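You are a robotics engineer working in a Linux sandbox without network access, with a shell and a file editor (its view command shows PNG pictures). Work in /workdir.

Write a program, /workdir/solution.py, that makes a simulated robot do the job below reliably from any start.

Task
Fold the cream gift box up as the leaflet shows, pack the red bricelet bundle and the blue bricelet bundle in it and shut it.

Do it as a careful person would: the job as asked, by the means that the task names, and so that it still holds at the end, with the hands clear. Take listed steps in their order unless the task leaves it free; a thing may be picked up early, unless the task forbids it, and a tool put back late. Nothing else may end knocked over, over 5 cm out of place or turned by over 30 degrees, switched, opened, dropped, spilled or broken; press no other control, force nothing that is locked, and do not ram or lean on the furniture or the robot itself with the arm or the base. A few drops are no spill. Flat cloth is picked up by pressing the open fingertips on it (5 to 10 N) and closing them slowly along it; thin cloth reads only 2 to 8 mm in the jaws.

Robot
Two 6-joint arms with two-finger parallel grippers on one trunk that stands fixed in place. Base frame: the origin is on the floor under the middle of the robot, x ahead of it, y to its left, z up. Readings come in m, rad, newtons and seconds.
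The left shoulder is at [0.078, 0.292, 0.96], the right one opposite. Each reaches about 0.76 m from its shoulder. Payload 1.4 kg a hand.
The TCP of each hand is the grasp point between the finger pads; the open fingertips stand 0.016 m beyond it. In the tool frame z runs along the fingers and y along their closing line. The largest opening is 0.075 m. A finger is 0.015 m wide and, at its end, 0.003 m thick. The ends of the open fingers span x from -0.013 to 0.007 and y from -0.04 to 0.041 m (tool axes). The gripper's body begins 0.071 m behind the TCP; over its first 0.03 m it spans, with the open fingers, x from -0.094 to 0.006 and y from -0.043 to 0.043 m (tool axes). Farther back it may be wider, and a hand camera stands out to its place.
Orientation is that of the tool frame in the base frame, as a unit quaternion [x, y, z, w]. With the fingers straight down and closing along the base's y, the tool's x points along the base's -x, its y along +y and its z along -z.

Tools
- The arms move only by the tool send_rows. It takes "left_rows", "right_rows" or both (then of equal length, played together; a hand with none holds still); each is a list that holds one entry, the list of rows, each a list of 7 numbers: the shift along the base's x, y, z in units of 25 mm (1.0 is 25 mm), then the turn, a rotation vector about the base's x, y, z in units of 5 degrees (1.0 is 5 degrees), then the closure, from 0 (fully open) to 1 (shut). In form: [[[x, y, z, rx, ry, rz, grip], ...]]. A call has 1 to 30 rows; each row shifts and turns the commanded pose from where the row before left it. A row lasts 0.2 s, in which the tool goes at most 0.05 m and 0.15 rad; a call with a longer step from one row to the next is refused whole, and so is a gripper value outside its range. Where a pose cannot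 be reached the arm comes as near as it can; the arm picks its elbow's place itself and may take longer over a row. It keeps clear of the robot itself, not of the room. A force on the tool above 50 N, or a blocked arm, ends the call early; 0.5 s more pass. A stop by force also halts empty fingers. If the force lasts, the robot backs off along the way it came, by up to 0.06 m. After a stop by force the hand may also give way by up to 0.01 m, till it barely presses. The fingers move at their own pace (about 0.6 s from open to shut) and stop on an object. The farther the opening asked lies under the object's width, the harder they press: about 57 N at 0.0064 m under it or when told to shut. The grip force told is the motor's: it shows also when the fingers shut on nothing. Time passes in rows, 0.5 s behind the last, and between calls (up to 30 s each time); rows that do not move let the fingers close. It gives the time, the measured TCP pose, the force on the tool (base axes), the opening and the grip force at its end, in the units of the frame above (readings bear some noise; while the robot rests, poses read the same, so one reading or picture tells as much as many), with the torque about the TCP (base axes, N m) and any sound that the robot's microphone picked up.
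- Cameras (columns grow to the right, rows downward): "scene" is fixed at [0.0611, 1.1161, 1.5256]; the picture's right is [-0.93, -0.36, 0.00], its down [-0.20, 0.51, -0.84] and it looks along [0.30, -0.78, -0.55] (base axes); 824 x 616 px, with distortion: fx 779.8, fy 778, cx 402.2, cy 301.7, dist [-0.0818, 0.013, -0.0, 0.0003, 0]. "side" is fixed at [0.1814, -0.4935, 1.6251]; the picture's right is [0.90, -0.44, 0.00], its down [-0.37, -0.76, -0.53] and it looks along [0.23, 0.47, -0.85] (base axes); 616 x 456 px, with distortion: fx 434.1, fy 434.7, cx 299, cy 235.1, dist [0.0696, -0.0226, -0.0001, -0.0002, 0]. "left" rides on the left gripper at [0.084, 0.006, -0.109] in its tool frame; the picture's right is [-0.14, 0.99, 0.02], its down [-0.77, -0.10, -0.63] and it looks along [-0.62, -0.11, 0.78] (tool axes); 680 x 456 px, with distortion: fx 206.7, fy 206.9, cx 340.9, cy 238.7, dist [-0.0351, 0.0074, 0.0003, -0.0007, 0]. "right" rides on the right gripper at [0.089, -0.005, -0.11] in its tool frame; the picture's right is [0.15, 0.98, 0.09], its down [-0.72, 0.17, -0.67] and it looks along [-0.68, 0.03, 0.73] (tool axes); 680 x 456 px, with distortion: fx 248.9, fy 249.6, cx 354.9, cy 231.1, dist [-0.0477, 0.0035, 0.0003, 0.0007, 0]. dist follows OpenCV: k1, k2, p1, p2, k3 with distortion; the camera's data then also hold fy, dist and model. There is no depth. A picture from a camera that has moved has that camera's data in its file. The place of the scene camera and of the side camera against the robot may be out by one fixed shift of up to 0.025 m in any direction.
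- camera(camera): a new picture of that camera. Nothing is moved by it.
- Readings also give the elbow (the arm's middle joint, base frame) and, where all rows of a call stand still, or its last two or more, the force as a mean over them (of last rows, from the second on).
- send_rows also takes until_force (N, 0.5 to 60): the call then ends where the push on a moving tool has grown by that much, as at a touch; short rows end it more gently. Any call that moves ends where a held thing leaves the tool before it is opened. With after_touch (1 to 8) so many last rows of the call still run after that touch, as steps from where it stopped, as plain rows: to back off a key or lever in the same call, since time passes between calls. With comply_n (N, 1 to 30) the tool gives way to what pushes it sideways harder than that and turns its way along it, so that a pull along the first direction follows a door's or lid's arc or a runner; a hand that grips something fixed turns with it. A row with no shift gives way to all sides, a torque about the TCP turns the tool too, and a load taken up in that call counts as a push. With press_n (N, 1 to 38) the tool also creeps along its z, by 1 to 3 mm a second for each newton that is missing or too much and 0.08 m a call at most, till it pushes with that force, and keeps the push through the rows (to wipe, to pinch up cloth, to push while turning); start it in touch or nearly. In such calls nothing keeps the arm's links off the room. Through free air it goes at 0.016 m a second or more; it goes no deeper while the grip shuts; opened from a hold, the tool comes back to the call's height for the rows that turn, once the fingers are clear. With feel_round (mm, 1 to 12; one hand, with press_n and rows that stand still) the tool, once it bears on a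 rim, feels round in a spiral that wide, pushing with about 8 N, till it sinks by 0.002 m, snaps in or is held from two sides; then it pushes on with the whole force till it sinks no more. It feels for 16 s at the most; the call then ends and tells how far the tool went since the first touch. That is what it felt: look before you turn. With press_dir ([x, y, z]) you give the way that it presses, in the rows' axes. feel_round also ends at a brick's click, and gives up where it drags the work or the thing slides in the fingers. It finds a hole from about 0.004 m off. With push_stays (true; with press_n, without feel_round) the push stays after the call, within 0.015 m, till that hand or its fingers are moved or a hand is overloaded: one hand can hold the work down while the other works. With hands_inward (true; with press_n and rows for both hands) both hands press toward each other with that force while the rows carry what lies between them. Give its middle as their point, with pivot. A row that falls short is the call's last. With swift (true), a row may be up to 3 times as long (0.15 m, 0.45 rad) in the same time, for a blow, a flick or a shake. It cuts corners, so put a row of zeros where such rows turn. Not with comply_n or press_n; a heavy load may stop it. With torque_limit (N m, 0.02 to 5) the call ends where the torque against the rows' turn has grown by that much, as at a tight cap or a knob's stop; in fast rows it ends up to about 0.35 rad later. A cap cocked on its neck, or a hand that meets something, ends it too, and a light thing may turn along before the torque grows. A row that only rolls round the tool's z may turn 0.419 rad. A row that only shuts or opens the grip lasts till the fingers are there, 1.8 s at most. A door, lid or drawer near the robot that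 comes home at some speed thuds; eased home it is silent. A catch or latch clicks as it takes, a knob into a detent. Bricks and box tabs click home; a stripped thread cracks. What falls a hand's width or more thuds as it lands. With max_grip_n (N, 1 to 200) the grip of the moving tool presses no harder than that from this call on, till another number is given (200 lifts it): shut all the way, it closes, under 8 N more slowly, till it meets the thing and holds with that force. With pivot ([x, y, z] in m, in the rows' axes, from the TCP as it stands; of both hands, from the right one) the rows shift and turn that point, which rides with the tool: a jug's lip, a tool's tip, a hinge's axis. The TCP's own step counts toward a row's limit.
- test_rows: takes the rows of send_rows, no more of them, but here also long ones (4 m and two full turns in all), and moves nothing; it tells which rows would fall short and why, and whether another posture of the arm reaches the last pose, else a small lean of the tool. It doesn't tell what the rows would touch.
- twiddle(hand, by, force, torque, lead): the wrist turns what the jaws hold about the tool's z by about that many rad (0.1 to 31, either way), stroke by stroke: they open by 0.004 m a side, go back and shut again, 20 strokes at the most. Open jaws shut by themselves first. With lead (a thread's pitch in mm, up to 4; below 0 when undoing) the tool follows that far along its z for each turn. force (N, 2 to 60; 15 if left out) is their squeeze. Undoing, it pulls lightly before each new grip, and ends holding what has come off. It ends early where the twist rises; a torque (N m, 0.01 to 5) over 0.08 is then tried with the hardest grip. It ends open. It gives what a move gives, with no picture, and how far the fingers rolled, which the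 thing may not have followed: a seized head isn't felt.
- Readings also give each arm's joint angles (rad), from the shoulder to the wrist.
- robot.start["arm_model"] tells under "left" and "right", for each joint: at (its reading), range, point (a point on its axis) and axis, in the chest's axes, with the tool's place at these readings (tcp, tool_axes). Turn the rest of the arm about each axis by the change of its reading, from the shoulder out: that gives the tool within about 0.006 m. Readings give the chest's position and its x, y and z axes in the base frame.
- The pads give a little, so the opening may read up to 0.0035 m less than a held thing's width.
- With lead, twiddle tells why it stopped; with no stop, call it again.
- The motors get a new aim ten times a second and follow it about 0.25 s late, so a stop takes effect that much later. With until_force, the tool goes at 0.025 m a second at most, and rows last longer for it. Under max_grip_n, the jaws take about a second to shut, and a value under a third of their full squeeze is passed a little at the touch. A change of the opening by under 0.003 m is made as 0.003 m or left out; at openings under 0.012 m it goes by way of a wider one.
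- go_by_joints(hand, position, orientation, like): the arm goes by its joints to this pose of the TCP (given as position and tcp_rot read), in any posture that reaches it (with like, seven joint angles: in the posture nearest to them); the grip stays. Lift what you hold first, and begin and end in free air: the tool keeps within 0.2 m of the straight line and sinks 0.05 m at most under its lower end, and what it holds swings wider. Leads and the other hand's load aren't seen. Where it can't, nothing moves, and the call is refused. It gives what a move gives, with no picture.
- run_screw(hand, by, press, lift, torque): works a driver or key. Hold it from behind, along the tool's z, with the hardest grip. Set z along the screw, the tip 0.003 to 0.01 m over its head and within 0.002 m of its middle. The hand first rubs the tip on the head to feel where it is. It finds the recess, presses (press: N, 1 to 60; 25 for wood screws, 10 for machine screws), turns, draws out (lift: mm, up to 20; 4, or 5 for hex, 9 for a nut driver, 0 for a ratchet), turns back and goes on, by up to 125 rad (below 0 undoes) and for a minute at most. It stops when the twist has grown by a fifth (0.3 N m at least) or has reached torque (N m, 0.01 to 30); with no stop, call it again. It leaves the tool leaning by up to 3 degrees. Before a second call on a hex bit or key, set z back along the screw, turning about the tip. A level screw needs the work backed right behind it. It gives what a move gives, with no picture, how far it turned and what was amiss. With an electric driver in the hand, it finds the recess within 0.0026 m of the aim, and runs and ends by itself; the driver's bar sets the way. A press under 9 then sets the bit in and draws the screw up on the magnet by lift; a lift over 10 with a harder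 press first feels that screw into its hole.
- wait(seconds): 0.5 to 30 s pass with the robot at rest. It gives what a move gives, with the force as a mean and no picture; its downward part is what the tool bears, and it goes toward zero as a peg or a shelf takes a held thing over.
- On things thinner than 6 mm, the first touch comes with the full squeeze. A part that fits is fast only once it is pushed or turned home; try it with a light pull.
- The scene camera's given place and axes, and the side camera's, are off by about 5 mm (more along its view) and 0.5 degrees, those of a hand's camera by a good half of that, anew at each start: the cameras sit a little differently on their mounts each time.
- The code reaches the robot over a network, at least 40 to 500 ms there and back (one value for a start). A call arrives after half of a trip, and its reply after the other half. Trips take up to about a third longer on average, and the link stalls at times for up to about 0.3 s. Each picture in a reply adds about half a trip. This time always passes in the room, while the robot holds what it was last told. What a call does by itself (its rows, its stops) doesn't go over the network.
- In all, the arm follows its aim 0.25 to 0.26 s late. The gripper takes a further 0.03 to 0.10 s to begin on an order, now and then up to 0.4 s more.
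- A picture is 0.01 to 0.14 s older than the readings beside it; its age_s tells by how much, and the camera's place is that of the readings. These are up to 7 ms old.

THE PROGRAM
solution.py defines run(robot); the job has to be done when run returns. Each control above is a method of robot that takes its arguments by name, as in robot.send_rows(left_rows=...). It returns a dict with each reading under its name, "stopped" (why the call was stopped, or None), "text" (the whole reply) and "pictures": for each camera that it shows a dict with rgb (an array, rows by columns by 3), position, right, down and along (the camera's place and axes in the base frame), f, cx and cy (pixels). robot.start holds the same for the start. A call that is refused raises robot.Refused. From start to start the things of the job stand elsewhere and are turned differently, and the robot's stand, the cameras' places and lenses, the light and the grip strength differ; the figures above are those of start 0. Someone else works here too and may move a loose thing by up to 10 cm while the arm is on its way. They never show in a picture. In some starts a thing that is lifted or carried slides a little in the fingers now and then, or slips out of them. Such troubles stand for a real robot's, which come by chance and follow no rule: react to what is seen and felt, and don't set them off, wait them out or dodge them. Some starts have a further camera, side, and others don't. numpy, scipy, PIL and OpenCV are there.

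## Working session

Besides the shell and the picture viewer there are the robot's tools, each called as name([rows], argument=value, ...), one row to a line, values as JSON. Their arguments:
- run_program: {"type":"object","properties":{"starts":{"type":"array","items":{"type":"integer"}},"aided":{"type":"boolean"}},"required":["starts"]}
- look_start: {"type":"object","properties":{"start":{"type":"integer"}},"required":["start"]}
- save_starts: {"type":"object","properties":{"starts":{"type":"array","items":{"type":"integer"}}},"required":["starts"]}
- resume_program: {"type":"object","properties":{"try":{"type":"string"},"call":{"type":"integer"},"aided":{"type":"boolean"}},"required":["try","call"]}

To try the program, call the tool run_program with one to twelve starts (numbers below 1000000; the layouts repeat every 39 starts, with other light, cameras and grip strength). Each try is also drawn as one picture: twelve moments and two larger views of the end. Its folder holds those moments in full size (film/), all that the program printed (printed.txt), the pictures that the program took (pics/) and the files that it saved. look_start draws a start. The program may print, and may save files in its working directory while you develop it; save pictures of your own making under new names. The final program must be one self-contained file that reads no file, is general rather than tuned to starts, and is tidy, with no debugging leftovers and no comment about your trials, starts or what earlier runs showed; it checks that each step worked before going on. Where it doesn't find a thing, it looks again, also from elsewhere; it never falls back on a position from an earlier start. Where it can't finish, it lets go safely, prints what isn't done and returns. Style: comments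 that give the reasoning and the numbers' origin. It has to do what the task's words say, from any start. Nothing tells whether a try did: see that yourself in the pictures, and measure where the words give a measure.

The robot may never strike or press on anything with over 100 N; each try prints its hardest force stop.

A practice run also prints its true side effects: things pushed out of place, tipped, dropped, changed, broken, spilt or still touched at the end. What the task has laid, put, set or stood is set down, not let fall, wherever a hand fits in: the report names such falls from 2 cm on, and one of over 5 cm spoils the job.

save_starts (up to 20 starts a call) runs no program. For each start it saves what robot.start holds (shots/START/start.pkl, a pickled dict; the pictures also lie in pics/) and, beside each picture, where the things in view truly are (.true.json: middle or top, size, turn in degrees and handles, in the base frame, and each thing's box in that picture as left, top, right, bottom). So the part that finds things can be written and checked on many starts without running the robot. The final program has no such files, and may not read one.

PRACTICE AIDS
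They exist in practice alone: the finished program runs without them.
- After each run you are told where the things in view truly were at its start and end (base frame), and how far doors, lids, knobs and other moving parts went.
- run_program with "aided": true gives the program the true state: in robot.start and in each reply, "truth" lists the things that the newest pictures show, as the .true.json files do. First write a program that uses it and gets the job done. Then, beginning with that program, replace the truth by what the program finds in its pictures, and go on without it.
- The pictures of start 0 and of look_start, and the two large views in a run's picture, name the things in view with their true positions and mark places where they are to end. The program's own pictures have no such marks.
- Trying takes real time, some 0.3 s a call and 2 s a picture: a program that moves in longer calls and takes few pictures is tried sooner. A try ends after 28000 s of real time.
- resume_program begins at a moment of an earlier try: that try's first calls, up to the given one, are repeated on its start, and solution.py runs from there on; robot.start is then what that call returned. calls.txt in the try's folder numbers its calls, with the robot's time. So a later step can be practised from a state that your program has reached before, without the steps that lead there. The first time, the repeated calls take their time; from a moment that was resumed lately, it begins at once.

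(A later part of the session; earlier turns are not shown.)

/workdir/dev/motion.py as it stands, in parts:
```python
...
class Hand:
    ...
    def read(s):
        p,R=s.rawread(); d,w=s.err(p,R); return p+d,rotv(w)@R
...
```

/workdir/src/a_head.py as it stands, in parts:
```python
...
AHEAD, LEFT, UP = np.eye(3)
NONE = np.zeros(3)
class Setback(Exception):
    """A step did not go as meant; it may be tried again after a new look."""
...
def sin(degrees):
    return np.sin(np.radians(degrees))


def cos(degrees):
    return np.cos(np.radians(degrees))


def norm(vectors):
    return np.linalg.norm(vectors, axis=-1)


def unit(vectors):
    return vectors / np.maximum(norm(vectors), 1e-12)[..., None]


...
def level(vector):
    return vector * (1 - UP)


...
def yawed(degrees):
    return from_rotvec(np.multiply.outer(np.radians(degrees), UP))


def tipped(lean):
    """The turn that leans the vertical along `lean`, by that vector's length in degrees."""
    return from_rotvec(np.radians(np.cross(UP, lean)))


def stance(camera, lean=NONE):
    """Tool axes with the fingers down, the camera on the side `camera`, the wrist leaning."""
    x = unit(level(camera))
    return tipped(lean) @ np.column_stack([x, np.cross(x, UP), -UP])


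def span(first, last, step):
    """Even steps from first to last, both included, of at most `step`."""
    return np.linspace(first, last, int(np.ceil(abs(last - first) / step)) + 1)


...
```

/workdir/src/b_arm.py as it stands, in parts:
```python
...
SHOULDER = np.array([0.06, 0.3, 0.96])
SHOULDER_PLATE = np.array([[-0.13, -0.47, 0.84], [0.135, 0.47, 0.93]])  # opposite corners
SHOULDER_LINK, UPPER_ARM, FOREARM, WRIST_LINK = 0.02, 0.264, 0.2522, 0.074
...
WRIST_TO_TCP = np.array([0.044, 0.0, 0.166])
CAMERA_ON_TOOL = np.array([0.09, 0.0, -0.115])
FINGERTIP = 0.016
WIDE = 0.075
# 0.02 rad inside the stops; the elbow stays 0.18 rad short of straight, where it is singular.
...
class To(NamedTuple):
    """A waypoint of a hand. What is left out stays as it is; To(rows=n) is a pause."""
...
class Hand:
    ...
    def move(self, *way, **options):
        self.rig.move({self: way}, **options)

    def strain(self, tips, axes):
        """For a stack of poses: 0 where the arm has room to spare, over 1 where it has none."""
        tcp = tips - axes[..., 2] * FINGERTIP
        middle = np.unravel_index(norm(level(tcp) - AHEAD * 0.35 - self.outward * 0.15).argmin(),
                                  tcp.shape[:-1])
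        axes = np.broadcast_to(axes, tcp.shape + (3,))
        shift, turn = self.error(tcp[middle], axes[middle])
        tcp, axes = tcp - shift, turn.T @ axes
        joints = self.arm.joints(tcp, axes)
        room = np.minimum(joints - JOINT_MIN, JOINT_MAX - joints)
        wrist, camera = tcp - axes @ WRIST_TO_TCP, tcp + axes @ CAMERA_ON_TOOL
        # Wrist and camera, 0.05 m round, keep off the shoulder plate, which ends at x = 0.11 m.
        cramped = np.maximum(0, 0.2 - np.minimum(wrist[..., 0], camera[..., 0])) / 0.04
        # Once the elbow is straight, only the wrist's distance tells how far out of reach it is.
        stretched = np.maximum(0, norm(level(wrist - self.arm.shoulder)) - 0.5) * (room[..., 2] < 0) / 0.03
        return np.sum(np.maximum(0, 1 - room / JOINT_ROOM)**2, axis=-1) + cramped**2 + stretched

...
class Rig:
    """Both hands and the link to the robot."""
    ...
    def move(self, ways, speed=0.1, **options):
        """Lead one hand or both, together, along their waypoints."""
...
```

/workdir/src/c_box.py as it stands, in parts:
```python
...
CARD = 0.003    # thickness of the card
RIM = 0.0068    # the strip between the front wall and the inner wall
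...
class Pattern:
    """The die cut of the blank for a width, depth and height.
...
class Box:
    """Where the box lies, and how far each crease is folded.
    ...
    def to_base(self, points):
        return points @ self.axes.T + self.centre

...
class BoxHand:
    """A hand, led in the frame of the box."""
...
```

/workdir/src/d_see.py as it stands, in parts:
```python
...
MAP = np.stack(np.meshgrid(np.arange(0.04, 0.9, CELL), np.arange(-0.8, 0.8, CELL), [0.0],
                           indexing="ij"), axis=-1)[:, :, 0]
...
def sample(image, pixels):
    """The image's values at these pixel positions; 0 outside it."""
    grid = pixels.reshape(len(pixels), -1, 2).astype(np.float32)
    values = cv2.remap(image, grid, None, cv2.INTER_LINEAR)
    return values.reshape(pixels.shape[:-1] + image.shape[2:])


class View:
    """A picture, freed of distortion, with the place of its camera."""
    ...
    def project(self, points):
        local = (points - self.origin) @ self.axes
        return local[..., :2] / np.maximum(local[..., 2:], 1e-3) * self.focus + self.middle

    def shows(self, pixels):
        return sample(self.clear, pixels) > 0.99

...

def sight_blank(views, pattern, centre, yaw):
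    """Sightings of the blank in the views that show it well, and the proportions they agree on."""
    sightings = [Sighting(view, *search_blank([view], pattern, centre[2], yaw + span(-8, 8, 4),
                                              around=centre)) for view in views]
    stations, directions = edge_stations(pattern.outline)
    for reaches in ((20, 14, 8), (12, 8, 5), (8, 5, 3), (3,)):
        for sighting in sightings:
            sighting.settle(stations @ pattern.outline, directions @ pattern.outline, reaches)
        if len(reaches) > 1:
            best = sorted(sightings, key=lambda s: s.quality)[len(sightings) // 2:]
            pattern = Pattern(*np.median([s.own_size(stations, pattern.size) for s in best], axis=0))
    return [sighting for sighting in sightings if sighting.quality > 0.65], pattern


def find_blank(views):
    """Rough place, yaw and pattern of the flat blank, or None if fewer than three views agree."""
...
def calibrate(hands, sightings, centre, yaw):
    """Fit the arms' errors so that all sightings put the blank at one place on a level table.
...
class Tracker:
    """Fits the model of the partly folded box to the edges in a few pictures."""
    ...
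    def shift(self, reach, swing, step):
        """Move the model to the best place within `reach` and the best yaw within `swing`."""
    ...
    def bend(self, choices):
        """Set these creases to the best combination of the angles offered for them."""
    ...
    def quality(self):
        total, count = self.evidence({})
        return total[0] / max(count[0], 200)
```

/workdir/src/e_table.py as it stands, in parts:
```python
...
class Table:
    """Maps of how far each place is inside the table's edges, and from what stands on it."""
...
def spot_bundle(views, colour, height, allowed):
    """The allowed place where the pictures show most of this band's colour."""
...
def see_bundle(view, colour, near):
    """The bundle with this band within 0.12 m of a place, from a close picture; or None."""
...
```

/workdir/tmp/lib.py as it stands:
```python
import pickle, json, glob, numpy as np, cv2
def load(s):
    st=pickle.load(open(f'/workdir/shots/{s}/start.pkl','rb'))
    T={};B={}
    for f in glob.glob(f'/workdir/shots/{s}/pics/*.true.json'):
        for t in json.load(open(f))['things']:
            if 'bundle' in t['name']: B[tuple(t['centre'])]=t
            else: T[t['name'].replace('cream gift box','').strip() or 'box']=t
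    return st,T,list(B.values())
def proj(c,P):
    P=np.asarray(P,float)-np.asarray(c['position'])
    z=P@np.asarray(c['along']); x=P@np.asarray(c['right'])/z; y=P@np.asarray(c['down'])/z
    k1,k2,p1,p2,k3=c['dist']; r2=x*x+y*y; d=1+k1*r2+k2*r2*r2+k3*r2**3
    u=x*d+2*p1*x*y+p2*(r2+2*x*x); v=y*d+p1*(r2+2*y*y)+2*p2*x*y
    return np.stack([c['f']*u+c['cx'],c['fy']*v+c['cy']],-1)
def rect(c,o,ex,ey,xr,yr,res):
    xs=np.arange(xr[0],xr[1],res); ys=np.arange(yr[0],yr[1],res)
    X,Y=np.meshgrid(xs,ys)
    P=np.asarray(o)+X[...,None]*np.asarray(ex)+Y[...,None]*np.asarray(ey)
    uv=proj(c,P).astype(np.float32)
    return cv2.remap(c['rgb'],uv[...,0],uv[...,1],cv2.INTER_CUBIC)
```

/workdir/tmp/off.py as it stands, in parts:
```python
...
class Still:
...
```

View /workdir/tmp/m.png

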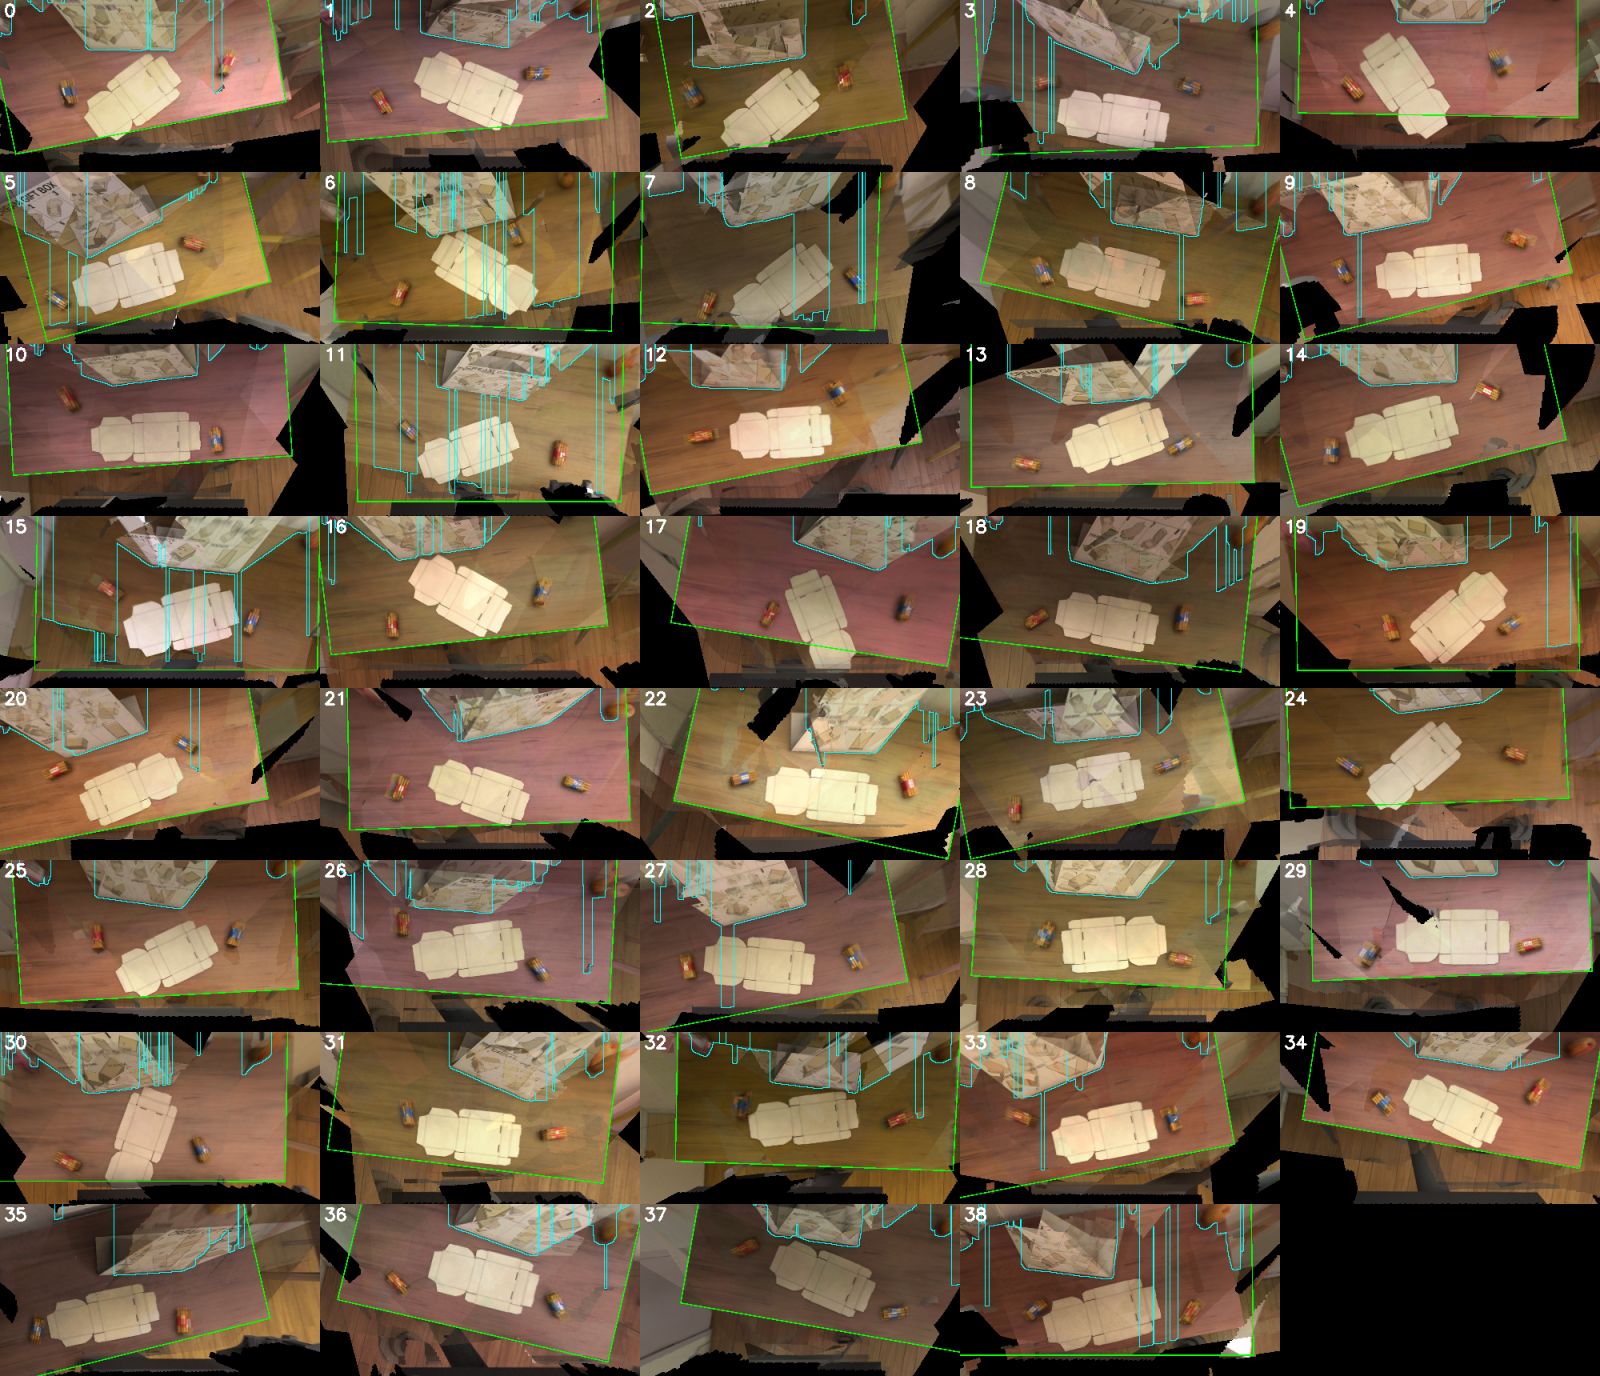

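```bash
cd /workdir/tmp && python3 -W ignore - <<'E'
from off import *
# carve: points that look dark grey in all fixed-camera views of many starts
g=np.stack(np.meshgrid(np.arange(-.16,.24,.01),np.arange(-.55,.56,.01),np.arange(.76,.97,.01),indexing='ij'),-1); n=0;d=0
for s in range(39):
    st,T,B=load(s); rig=Rig(Still(st))
    for k in st['pictures']:
        v=View(rig,k); px=v.project(g); c=sample(v.rgb.astype(np.float32),px); ok=c.min(-1)>5
        n=n+ok; d=d+ok*((np.ptp(c,axis=-1)<.3*c.max(-1))&(c.max(-1)<120))
f=d/np.maximum(n,1)
print('x',np.arange(-16,24)[4::1])
for k in range(f.shape[2]-1,-1,-1): print(76+k,''.join(str(min(9,int(x*10))) for x in f[:,40:70,k].mean(1)))
print(''.join(str(min(9,int(x*10))) for x in f[18:24,:,10:14].mean((0,2))))
E
```

```text
x [-12 -11 -10  -9  -8  -7  -6  -5  -4  -3  -2  -1   0   1   2   3   4   5   6   7   8   9  10  11  12  13  14  15  16  17  18  19  20  21  22  23]
96 1111122334445566666777877777777766554433
95 1111122334445566677788877777777766544433
94 1111122334455666777888877777777766544433
93 1111112334456667778888877777777766543332
92 1111112334456777888888877777787776543322
91 1111122334567778888888877777788766543322
90 1111122234577888888888777777788765443222
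89 1111122345678888888888777777788875433221
88 1111122346789888888888777777788875432211
87 1111122457889888888888777777788875432211
86 1111223568898888888887777777788875432111
85 1112234678888888888887777777788865421111
84 1122345678888888888887777777788865321111
83 1223455678888888888887777777888764321111
82 2234456778888888888887777777888764321110
81 2344556788888888888887777777888764221110
80 3444556788888888888887777777787753221110
79 4444557788888888888887777777787653221100
78 4445557788888888888888877777777653211100
77 4445567788888888888888777777777653221100
76 4455567788888888888888777777776553221110
3333333444456778888888888888888888888888888888888888888888888888888888888888899999999999999999988765333222222222
```

```bash
cd /workdir && python3 - <<'E'
p='src/b_arm.py'; s=open(p).read()
s=s.replace("[[-0.13, -0.47, 0.84], [0.135, 0.47, 0.93]])  # opposite corners","[[-0.08, -0.45, 0.81], [0.18, 0.45, 0.91]])  # corners, 15 mm to spare")
s=s.replace('''        wrist, camera = tcp - axes @ WRIST_TO_TCP, tcp + axes @ CAMERA_ON_TOOL
        # Wrist and camera, 0.05 m round, keep off the shoulder plate, which ends at x = 0.11 m.
        cramped = np.maximum(0, 0.2 - np.minimum(wrist[..., 0], camera[..., 0])) / 0.04
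''','''        wrist, body, camera = (tcp + axes @ part for part in (-WRIST_TO_TCP, BODY_ON_TOOL, CAMERA_ON_TOOL))
        nearest = np.minimum(body[..., 0] - 0.055, camera[..., 0] - 0.02)
        cramped = np.maximum(0, 1 - (nearest - SHOULDER_PLATE[1, 0]) / 0.04)
''').replace("FINGERTIP = 0.016\n","BODY_ON_TOOL = np.array([-0.04, 0.0, -0.08])\nFINGERTIP = 0.016\n")
open(p,'w').write(s)
E
cat > src/f_bench.py <<'E'
# --------------------------------------------------------------------------------------
# Looking, and moving things about on the table
# --------------------------------------------------------------------------------------

# Poses for pictures, for the left hand and mirrored for the right one: fingertip (x, y, z),
# heading of the camera's side, lean (x, y). The first set, at the height where the hands
# begin, takes in the whole table. The second, with z over the table, spreads over the places
# and leans of the work, so that each joint's error shows.
SURVEY_POSES = [((0.33, 0.48, 0.95), 255, (0, 0)), ((0.42, 0.42, 0.95), 180, (-22, 0)),
                ((0.38, 0.14, 0.95), 180, (-20, 5)), ((0.30, 0.12, 0.95), 90, (0, 5)),
                ((0.30, 0.36, 0.95), 135, (0, 0))]
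GAUGE_POSES = [((0.45, 0.28, 0.12), 100, (0, 10)), ((0.44, 0.16, 0.10), 180, (-5, 35)),
               ((0.42, 0.02, 0.10), 90, (-5, 25)), ((0.29, -0.02, 0.12), 90, (0, 15)),
               ((0.35, -0.08, 0.10), 180, (-10, 35)), ((0.38, 0.04, 0.16), 170, (-28, 0)),
               ((0.40, 0.13, 0.14), 235, (-8, -5)), ((0.33, 0.08, 0.14), 55, (0, 0)),
               ((0.32, 0.20, 0.11), 170, (-12, 0))]
COLOURS = ("red", "blue")
TRAY, LID = 0, 1  # the hand at the tray's end of the blank, and the one at the lid's end
HIGH = 0.085      # a fingertip this far over the table passes over all walls


class Bench:
    """The robot at its table, with what it knows of the box and the bundles."""

    def __init__(self, robot):
        self.rig = Rig(robot)
        self.box = self.table = None
        self.hands = []      # the tray's and the lid's hand, in the frame of the box
        self.bundles = {}    # those that still lie on the table

    def stand_back(self):
        self.rig.move({hand: [To(AHEAD * 0.3 + hand.outward * 0.42 + UP * 0.95, stance(-AHEAD), WIDE,
                                 over=0.95, finger=NONE)] for hand in self.rig.hands}, speed=0.2)

    def tour(self, poses, height=0.0):
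        """A picture of each hand's camera from each of these poses."""
        views = []
        for hand in self.rig.hands:
            mirror = AHEAD + hand.outward + UP
            for tip, camera, lean in poses:
                axes = stance(yawed(camera) @ AHEAD * mirror, np.r_[lean, 0] * mirror)
                hand.move(To(tip * mirror + UP * height, axes, over=0), To(rows=1), speed=0.2)
                views.append(View(self.rig, hand.name))
            self.stand_back()
        return views

    def survey(self):
        """Find the blank; from its outline, its size, the table's height and the arms' errors."""
        rig = self.rig
        self.stand_back()
        fixed = [View(rig, name) for name in ("scene", "side") if name in rig.robot.start["pictures"]]
        views = self.tour(SURVEY_POSES)
        found = find_blank(fixed + views)
        if not found:
            raise Setback("the blank is not to be seen")
        pattern, centre, yaw = found
        views += self.tour(GAUGE_POSES, centre[2])
        for _ in range(2):
            sightings, pattern = sight_blank(views, pattern, centre, yaw)
            if any(sum(s.view.hand is hand for s in sightings) < 7 for hand in rig.hands):
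                raise Setback("too few pictures show the blank at one place")
            centre, yaw, scale, scatter = calibrate(rig.hands, sightings, centre, yaw)
            pattern = Pattern(*pattern.size * scale)
        if scatter > 0.005:
            raise Setback("the pictures disagree on the blank's place")
        for sighting in sight_blank(fixed, pattern, centre, yaw, resize=False)[0]:
            rig.fixed_cameras[sighting.view.name] = sighting.camera(centre, yaw)
        for view in views:
            view.place()
        self.box = Box(pattern, centre, yaw)
        self.hands = [BoxHand(hand, self.box) for hand in rig.hands[::-self.box.way]]
        places = [spot_bundle(views, colour, centre[2], self.in_reach()) for colour in COLOURS]
        self.table = Table(views, self.box, places)
        self.bundles = {colour: self.look_at_bundle(colour, place) for colour, place in zip(COLOURS, places)}

    def in_reach(self):
        return np.any([norm(level(MAP - hand.arm.shoulder)) < 0.72 for hand in self.rig.hands], axis=0)

    def nearer_hand(self, place):
        return min(self.rig.hands, key=lambda hand: norm(place - hand.arm.shoulder))

    def box_views(self, height=0.13):
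        """Pictures of the box from two sides, which between them fix every panel's angle."""
        box = self.box
        ways = {}
        for own, y, camera in zip(self.hands, (-0.09, 0.2), (0.4, 4)):
            hand = own.hand
            tip = box.to_base(LEFT * y) + UP * height
            # Each hand keeps to where it has room, however the box lies.
            sideways = np.clip(tip @ hand.outward, box.to_base(LEFT * 0.055) @ hand.outward + 0.13, 0.45)
            tip = AHEAD * np.clip(tip[0], 0.33, 0.47) + hand.outward * sideways + UP * tip[2]
            axes = stance(hand.outward * camera - AHEAD, hand.outward * 8 - AHEAD * 5)
            ways[hand] = [To(tip, axes, WIDE, over=tip[2], finger=NONE), To(rows=1)]
        self.rig.move(ways, speed=0.2)
        return [View(self.rig, name) for name in ("left", "right", *self.rig.fixed_cameras)]

    def look(self, *creases):
        """Find the box again, and with it the angles of these creases (name: angles to try)."""
        box = self.box
        for height, reach, swing in ((0.13, 0.03, 8), (0.19, 0.14, 40)):
            tracker = Tracker(box, self.box_views(height))
            tracker.shift(reach, swing, 0.005)
            for step in (0.002, 0.0007):
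                tracker.shift(3 * step, np.degrees(3 * step / 0.2), step)
                for choices in creases:
                    tracker.bend(choices)
            if tracker.quality() > 0.2:
                return tracker.views
        raise Setback("the box is not where, or not as, it should be")

    def look_at_bundle(self, colour, place):
        """The bundle as a hand sees it from above; if it is gone, it is sought on the whole table."""
        for attempt in range(3):
            if attempt:
                self.stand_back()
                place = spot_bundle(self.tour(SURVEY_POSES), colour, self.table.height,
                                    self.in_reach() & (self.table.inside > 0))
            hand = self.nearer_hand(place)
            home = level(hand.arm.shoulder - place)
            # The fingertips stay beyond the bundle, out of the camera's way to it.
            lean = unit(home) * np.interp(norm(home), [0.35, 0.62], [0, 38])
            axes = stance(yawed(25 * attempt * (-1)**attempt) @ home, lean)
            hand.move(To(place - axes @ [0.02, 0, 0.17], axes, WIDE, over=place[2] + 0.13, finger=NONE),
                      To(rows=1), speed=0.2)
            bundle = see_bundle(View(self.rig, hand.name), colour, place)
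            if bundle:
                return bundle
        raise Setback(f"the {colour} bundle is not to be seen")


E
python3 - <<'E'
p='/workdir/src/d_see.py'; s=open(p).read()
s=s.replace("def sight_blank(views, pattern, centre, yaw):","def sight_blank(views, pattern, centre, yaw, resize=True):").replace("        if len(reaches) > 1:","        if resize and len(reaches) > 1:")
open(p,'w').write(s)
E
cat > src/g_fold.py <<'E'
# --------------------------------------------------------------------------------------
# The folds. All places and directions here are in the frame of the box.
# --------------------------------------------------------------------------------------

X, Y = AHEAD, LEFT
END = {TRAY: -Y, LID: Y}  # each hand leans toward its own end, away from the other hand


def at(x, y, z=0.0):
    return np.array([x, y, z])


def holding(role, lean=38):
    return stance(END[role] * 0.1 - X, END[role] * lean - X * 8)


def astride(lean):
    """The jaws open along y, and the wrist leans along y by this angle."""
    return tipped(Y * lean) @ stance(-X, -X * 6)


def scooping(out, side, lean):
    """The flat pad of the outer finger faces a panel's edge, undercutting it by 8 degrees."""
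    return tipped(out * 8) @ stance(side, side * lean)


class Crease(NamedTuple):
    """A crease seen along its line; angles count from the flat panel upward."""
    hinge: np.ndarray
    out: np.ndarray

    def ray(self, angle):
        return self.out * cos(angle) + UP * sin(angle)

    def at(self, radius, angle):
        return self.hinge + radius * self.ray(angle)

    def radius(self, point):
        return np.hypot((point - self.hinge) @ UP, (point - self.hinge) @ self.out)

    def angle(self, point):
        return np.degrees(np.arctan2((point - self.hinge) @ UP, (point - self.hinge) @ self.out))


class Folds:
    """The hands' moves for each fold.

    A fresh crease gives at about 0.25 N m, which is 5 N at a wall's edge, and is soft after
    that. Let go, it springs back to 0.6 of the angle at which it was held for two seconds: a
    wall that is to stand upright has to be bent to 155 degrees or more.
    """

    def __init__(self, bench):
        self.rig, self.box, self.hands = bench.rig, bench.box, bench.hands
        self.width, self.depth, self.height = self.box.pattern.size
        self.lid_start = self.depth / 2 + self.height
        self.lid_length = self.depth - 0.01
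        self.lid_end = self.lid_start + self.lid_length
        self.flap = self.height - 0.009
        self.wing = self.height - 0.0085
        self.front = Crease(at(-0.008, -self.depth / 2, CARD / 2), -Y)
        self.rim = at(-0.008, (RIM - self.depth) / 2, self.height)

    def hold(self, hand, place, force, axes):
        hand.move(To(place + UP * 0.015, axes, 0.0, over=HIGH, finger=NONE), speed=0.15)
        hand.move(To(place - UP * 0.002), To(push=-UP * force), speed=0.03)

    def withdraw(self):
        """Take the push off gently where the tips have got to, and go straight up."""
        self.rig.move({hand: [To(hand.tip, push=NONE, rows=7),
                              To(level(hand.tip) + UP * max(HIGH, hand.tip[2]))] for hand in self.hands})

    def scoop(self, worker, holder, crease, height, axes):
        """Lift a flat panel's edge by friction: push on the edge toward the crease, and rise."""
        out, held = crease.out, -UP * 26
        for _ in range(3):
            start = self.touch_down(worker, crease, height, axes)
            self.rig.move({worker: [To(start, push=-UP * 4, rows=2),
                                    To(start - out * 0.016, push=-out * 7 - UP * 4, rows=8),
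                                    To(push=-out * 13 - UP * 3, rows=4)],
                           holder: [To(push=held, rows=8), To(push=held + out * 6, rows=4)]})
            felt = Crease(worker.tip - out * height, out)
            worker.move(*(To(felt.at(height, angle), rows=1,
                             push=felt.ray(angle + 90) * np.interp(angle, [0, 15], [0, 4])
                             - felt.ray(angle) * np.interp(angle, [25, 50], [13, 11]))
                          for angle in span(2, 53, 3)))
            # With nothing to bear on, the push flings the soft arm far off the arc.
            NOTE("scoop", felt.radius(worker.tip) / height, felt.angle(worker.tip), (felt.hinge - crease.hinge) * 1000)
            if abs(felt.radius(worker.tip) / height - 1) < 0.15 and felt.angle(worker.tip) < 80:
                self.rig.move({worker: [To(worker.tip, push=NONE), To(worker.tip + felt.ray(35) * 0.007),
                                        To(felt.at(height + 0.012, 30)), To(felt.at(height + 0.01, 3))],
                               holder: [To(push=held, rows=7)]})
                return felt
            self.rig.move({worker: [To(worker.tip, push=NONE)], holder: [To(push=held / 2)]})
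        raise Setback("the panel's edge keeps slipping off the finger")

    @staticmethod
    def touch_down(worker, crease, height, axes):
        place = crease.at(height + 0.016, 0)
        worker.move(To(place + UP * 0.012, axes, 0.04, over=HIGH, finger=crease.out), speed=0.15)
        worker.move(To(place - UP * 0.003, push=-UP * 7, rows=6), To(rows=1))
        return level(place) + UP * worker.tip[2]

    @staticmethod
    def crank(worker, crease, radius, goal, stride):
        """Push a panel round to an angle, always square to where the finger has got to."""
        force, angle = 3.0, crease.angle(worker.tip)
        for _ in range(20):
            if angle >= goal:
                return
            worker.move(To(crease.at(radius, angle + stride), push=crease.ray(angle + 100) * force, rows=3))
            before, angle = angle, crease.angle(worker.tip)
            if angle - before < 0.4 * stride:
                force = min(force + 1.5, 14)

    def fold_over(self, role, crease, height, axes, raised, goal, press=0):
        """Bend a panel till the finger is at `goal`, then press it on down with `press`."""
        worker, holder = self.hands[role], self.hands[1 - role]
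        if raised:
            crease = Crease(level(crease.hinge) + UP * self.touch_down(worker, crease, height, axes)[2],
                            crease.out)
        else:
            crease = self.scoop(worker, holder, crease, height, axes)
        # The edge now stands off the table and meets the pad higher up; it rolls on the pad
        # till the fingertip lies against the panel.
        radius, lower = 0.7 * height, 0.3 * height * crease.ray(82)
        worker.move(To(crease.at(height, 20) - lower, push=UP - crease.out * 5, rows=5),
                    *(To(crease.at(height, angle) - lower, rows=1,
                         push=crease.ray(angle + 90) * 4 - crease.ray(angle) * 5 * cos(angle))
                      for angle in span(22, 82, 5)))
        self.crank(worker, crease, radius, goal, 15 if press else 8)
        if press:
            worker.move(To(crease.at(radius, 164), push=crease.ray(254) * press))
        worker.move(To(rows=12))
        NOTE("pressed", crease.angle(worker.tip), crease.radius(worker.tip) / height)
        self.rig.move({worker: [To(worker.tip, push=NONE)]
                       + [To(crease.at(radius, angle)) for angle in span(goal - 10, 70, 25)]
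                       + [To(crease.at(height + 0.015, 75))],
                       holder: [To(push=-UP * 14, rows=5)]}, speed=0.05)
        self.withdraw()

    def wall_grips(self, side):
        crease = Crease(at(side * self.width / 2, -0.012), side * X)
        return crease, scooping(side * X, -Y, 24), at(-side * (self.width / 2 - 0.035), 0.02)

    def wall(self, side):
        crease, axes, held = self.wall_grips(side)
        self.hold(self.hands[LID], held, 14, holding(LID))
        # From 135 degrees on the ears lie on the blank and have to be bent back: hence 21 N.
        self.fold_over(TRAY, crease, self.height, axes, self.box.folds["wall", side] > 16, 135, 21)

    def wing_grips(self, side):
        crease = Crease(at(side * (self.width / 2 - 0.0044), self.lid_end - 0.06), side * X)
        return crease, scooping(side * X, Y, 24), at(-side * (self.width / 2 - 0.04), self.lid_end - 0.085)

    def lid_wing(self, side):
        crease, axes, held = self.wing_grips(side)
        self.hold(self.hands[TRAY], held, 14, holding(TRAY))
        self.fold_over(LID, crease, self.wing, axes, self.box.folds["wing", side] > 16, 135, 9)

    def flap_grips(self):
        return Crease(at(0, self.lid_end), Y), scooping(Y, -X, 8), at(0, self.lid_start + 0.06)

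    def lid_flap(self):
        """The flap is left springy, at some 65 degrees: its friction is what keeps the lid shut."""
        crease, axes, held = self.flap_grips()
        self.hold(self.hands[TRAY], held, 14, astride(-28))
        self.fold_over(LID, crease, self.flap, axes, self.box.folds["flap"] > 13, 95)

    def ear_pose(self, side, end, angle):
        """Tip and axes that pinch an ear from above when it is turned in by this angle."""
        along = end * Y * cos(angle) - side * X * sin(angle)
        corner = at(side * self.width / 2, end * (self.depth / 2 - CARD), self.height - 0.0195)
        return corner + along * 0.04, stance(side * along)

    def ear_holder(self):
        return at(0, self.lid_start + 0.08), holding(LID, 26)

    def ear(self, side, end):
        worker, holder = self.hands
        place, axes = self.ear_holder()
        self.hold(holder, place, 10, axes)
        now = self.box.folds["back ear" if end > 0 else "front ear", side]
        first = max(now, 10)
        around, axes = self.ear_pose(side, end, (now + first) / 2 - 2)[0], self.ear_pose(side, end, first)[1]
        worker.move(To(around + UP * 0.04, axes, 0.07 if now < 10 else 0.04, over=HIGH, finger=NONE), speed=0.15)
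        worker.move(To(around), To(*self.ear_pose(side, end, first), 0.0, rows=5), speed=0.06)
        NOTE("pinch", worker.hand.opening * 1000)
        worker.move(*(To(*self.ear_pose(side, end, angle), twist=0.07 * side * end, rows=1)
                      for angle in span(first, 165, 7)), To(rows=10))
        NOTE("twist")
        worker.move(*(To(*self.ear_pose(side, end, angle), twist=0.0, rows=1) for angle in span(165, 98, 7)),
                    To(jaws=0.02, rows=3))
        self.withdraw()

    def front_grips(self):
        """Where the lid's hand lifts the near wall, and where it then holds the floor."""
        return ((at(-self.width / 2, 0.01, self.height - 0.02), stance(Y, Y * 15)),
                (at(0, self.depth / 2 - 0.056), stance(Y, Y * 35)))

    def bend_front(self):
        """Raise front and inner wall as one, and bend the inner wall over the ears.

        This long panel would buckle if it were scooped, so the box is tilted to get under it.
        """
        worker, holder = self.hands
        front, length = self.front, 2 * self.height + 0.005
        (wall, pinching), floor = self.front_grips()
        self.rig.move({holder: [To(wall + UP * 0.04, pinching, 0.045, over=HIGH, finger=NONE)],
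                       worker: [To(front.at(length + 0.025, 0) + UP * 0.008, astride(-45), 0.04,
                                   over=HIGH, finger=-Y)]}, speed=0.15)
        holder.move(To(wall), To(jaws=0.0, rows=4), To(wall + UP * 0.02, tipped(Y * 3) @ pinching, rows=4),
                    speed=0.06)
        NOTE("tilt", holder.hand.opening * 1000)
        worker.move(To(front.at(length - 0.016, 0) + UP * 0.005), speed=0.05)
        holder.move(To(wall + UP * 0.008), To(jaws=0.03, rows=4), To(wall + UP * 0.055), speed=0.06)
        self.hold(holder, floor[0], 22, floor[1])
        worker.move(*(To(front.at(length - 0.02, angle), astride(np.interp(angle, [30, 88], [-45, -5])),
                         push=front.ray(angle + 90) * 3, rows=1) for angle in span(8, 88, 4)))
        NOTE("up")
        top = Crease(front.at(self.height, 90), -Y)
        worker.move(*(To(top.at(0.034, angle), push=top.ray(angle + 90) * 6 + Y * 2, rows=1)
                      for angle in span(95, 210, 4)), To(rows=8))
        NOTE("over")
        worker.move(To(worker.tip, push=NONE),
                    *(To(top.at(0.034, angle) - Y * 0.0002 * (200 - angle)) for angle in span(200, 100, 20)),
                    To(top.at(0.058, 20)))
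        self.withdraw()

    def lock_front(self):
        """Take front and inner wall between the jaws, squeeze them together, press the tabs home."""
        worker, holder = self.hands
        front, radius = self.front, self.height - 0.012
        floor = self.front_grips()[1]
        self.hold(holder, floor[0], 22, floor[1])
        worker.move(To(front.at(self.height + 0.01, 10), astride(-48), 0.07, over=0.11, finger=-Y), speed=0.15)
        # The outer finger raises the front wall while the inner one reaches over the inner wall.
        worker.move(*(To(front.at(radius, angle), push=front.ray(angle + 90) * min(3, angle / 25), rows=1)
                      for angle in span(12, 84, 6)))
        NOTE("up")
        worker.move(To(front.at(radius, 88), astride(-30), 0.048, Y * 3, rows=5), To(rows=2),
                    To(push=(Y - UP) * 3, rows=1), To(axes=astride(0), jaws=0.042, rows=7))
        NOTE("over")
        for depth, jaws in ((0.022, 0.036), (0.03, 0.026), (0.034, 0.014)):
            worker.move(To(front.at(self.height - depth, 90) - Y * CARD, jaws=jaws, push=Y * 2 - UP * 10, rows=4))
        NOTE("tuck", worker.hand.opening * 1000)
        # The tabs scrape over the floor; rocking the wall outward lifts them on to their slots.
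        worker.move(To(self.rim - UP * 0.0325, jaws=0.0, push=-UP * 4, rows=2, finger=NONE), To(rows=4),
                    To(axes=astride(-5), push=NONE, rows=4), To(rows=2))
        NOTE("rock", worker.hand.opening * 1000)
        worker.move(To(axes=astride(2), rows=4))
        NOTE("rock", worker.hand.opening * 1000)
        rim = self.rim + Y * (worker.tip - self.rim)[1] + UP * 0.004
        worker.move(To(jaws=0.03, rows=4), To(rim + UP * 0.02), To(axes=astride(0), jaws=0.003, rows=4),
                    To(rim + UP * 0.01, rows=3))
        for _ in range(2):
            worker.move(To(worker.aim + 0.8 * level(rim - worker.tip)), To(rows=1))
        for force in (10, 18, 26):
            if self.rig.clicks < 2:
                worker.move(To(level(worker.aim) + UP * rim[2], push=-UP * force, rows=6))
                NOTE("press", force)
        self.withdraw()

    def reach_under_lid(self, end):
        """Tilt the box by its front wall, and slide a finger in under the lid's end at y = `end`.

        The tray's hand goes on holding the front wall. Gives the back wall's crease.
        """
        holder, worker = self.hands
        grip, edge = self.rim - UP * 0.03, at(self.rim[0], end)
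        self.rig.move({holder: [To(grip + UP * 0.05, astride(0), 0.045, over=0.1, finger=NONE)],
                       worker: [To(edge + at(0, 0.018, 0.008), astride(45), WIDE, over=HIGH, finger=Y)]},
                      speed=0.15)
        tilted = self.front.hinge + tipped(-Y * 7) @ (grip - self.front.hinge)
        holder.move(To(grip), To(jaws=0.0, rows=4), To(tilted, astride(-7), rows=4), speed=0.06)
        NOTE("tilt", holder.hand.opening * 1000)
        slid = Y * (holder.tip - tilted)[1]
        worker.move(To(edge + slid + at(0, -0.018, 0.006), push=-Y), speed=0.05)
        holder.move(To(grip + slid, astride(0), push=-UP * 10, rows=6))
        NOTE("under")
        return Crease(at(self.rim[0], self.depth / 2 + (holder.tip - grip)[1]), Y)

    def bend_back(self):
        """Raise the back wall by pulling the lid up by its flap, and lay it down again.

        The pull keeps the lid straight, so that it is the crease at the floor that gives.
        """
        holder, worker = self.hands
        back = self.reach_under_lid(self.lid_end + self.flap)

        def flap(angle):
            return back.at(self.height + self.lid_length, angle) + back.ray(45) * (self.flap - 0.022)

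        worker.move(To(flap(12), jaws=0.0, push=NONE, rows=6), To(rows=2))
        NOTE("pinch", worker.hand.opening * 1000)
        for first, last in ((14, 92), (90, 4)):
            angles, sense = span(first, last, 3), np.sign(last - first)
            self.rig.move({
                worker: [To(flap(a), push=back.ray(a) * 4 + back.ray(a + 90) * sense, rows=1) for a in angles],
                holder: [To(push=-UP * 10 - Y * 3 * cos(a), rows=1) for a in angles]})
            NOTE("arc")
        worker.move(To(flap(1), push=-UP * 2, rows=2), To(rows=8), To(jaws=0.03, push=NONE, rows=4),
                    To(flap(1) + back.ray(45) * 0.05))
        holder.move(To(jaws=0.03, push=NONE, rows=5))
        self.withdraw()

    def shut(self):
        """Swing the lid up and over, bend its flap in behind the front wall, and press it down."""
        front_hand, back_hand = self.hands
        back = self.reach_under_lid(self.lid_end)
        rim = level(front_hand.tip) + UP * self.height
        front_hand.move(To(jaws=0.03, push=NONE, rows=7))
        self.hold(front_hand, rim, 10, astride(-35))
        hinge, radius = Crease(back.at(self.height, 90), Y), self.lid_length - 0.042
        back_hand.move(*(To(back.at(self.height + radius + np.interp(angle, [0, 50], [0.02, 0]), angle),
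                            push=back.ray(angle + 90), rows=1) for angle in span(2, 89, 3)))
        NOTE("up")
        back_hand.move(*(To(hinge.at(radius, angle), astride(np.interp(angle, [90, 135], [45, 55])),
                            push=hinge.ray(angle + 90) * 1.5, rows=1) for angle in span(93, 135, 3)),
                       To(jaws=0.0, rows=6),
                       *(To(hinge.at(radius, angle), push=hinge.ray(angle + 90) * 1.5, rows=1)
                         for angle in span(138, 144, 2)))
        NOTE("lid")

        def on_flap(angle, outside, depth=0.025):
            return hinge.at(self.lid_length + outside, angle) + hinge.ray(angle + 90) * depth

        # One finger goes before the flap and the other on the lid, which frees the other hand
        # to back the box up.
        front_hand.move(To(front_hand.tip, push=NONE, rows=5), To(front_hand.tip + at(0, -0.04, 0.02)),
                        To(on_flap(145, 0.08, -0.005), finger=-Y),
                        To(on_flap(145, 0.06, -0.005), astride(5), 0.06),
                        To(on_flap(145, 0.025, 0.01)), To(on_flap(148, 0.025)))
        NOTE("straddle")
        stop = back.at(self.height - 0.018, 90) + Y * 0.005
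        back_hand.move(To(back_hand.aim + hinge.ray(45) * 0.03, push=NONE),
                       To(stop + at(0, 0.03, 0.05), astride(25)), To(stop + Y * 0.025), To(stop, push=-Y * 2))
        NOTE("backed")
        for outside, force in ((0.008, 1), (-0.008, 2), (-0.008, 4), (-0.008, 6)):
            self.rig.move({front_hand: [To(on_flap(149, outside), push=-hinge.ray(149) * force, rows=4)],
                           back_hand: [To(push=-Y * max(2, 0.85 * force), rows=4)]})
            NOTE("bend", force)
            if (front_hand.tip - on_flap(149, 0) - (back_hand.tip - stop)) @ hinge.ray(149) < -0.004:
                break
        front_hand.move(*(To(on_flap(angle, -0.008), astride(154 - angle), rows=2,
                             push=hinge.ray(angle + 90) - hinge.ray(angle) * force)
                          for angle in span(151, 167, 2)))
        NOTE("in")
        self.rig.move({front_hand: [To(front_hand.tip, push=NONE, rows=3), To(on_flap(167, 0.02), rows=4),
                                    To(on_flap(167, 0.03, -0.02))],
                       back_hand: [To(back_hand.tip, push=-Y, rows=3)]})
        NOTE("off")
        top = at(0, 0.035 - self.depth / 2, self.height + CARD)
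        front_hand.move(To(top + UP * 0.045, astride(-20), 0.0, over=0.12, finger=NONE))
        front_hand.move(To(top), To(rows=10), speed=0.03)
        NOTE("pressed")
        self.rig.move({front_hand: [To(top + UP * 0.05)], back_hand: [To(stop + Y * 0.03, push=NONE)]}, speed=0.03)
        self.withdraw()


E
cd tmp && python3 -W ignore t3.py
```

```text
(no output)
```

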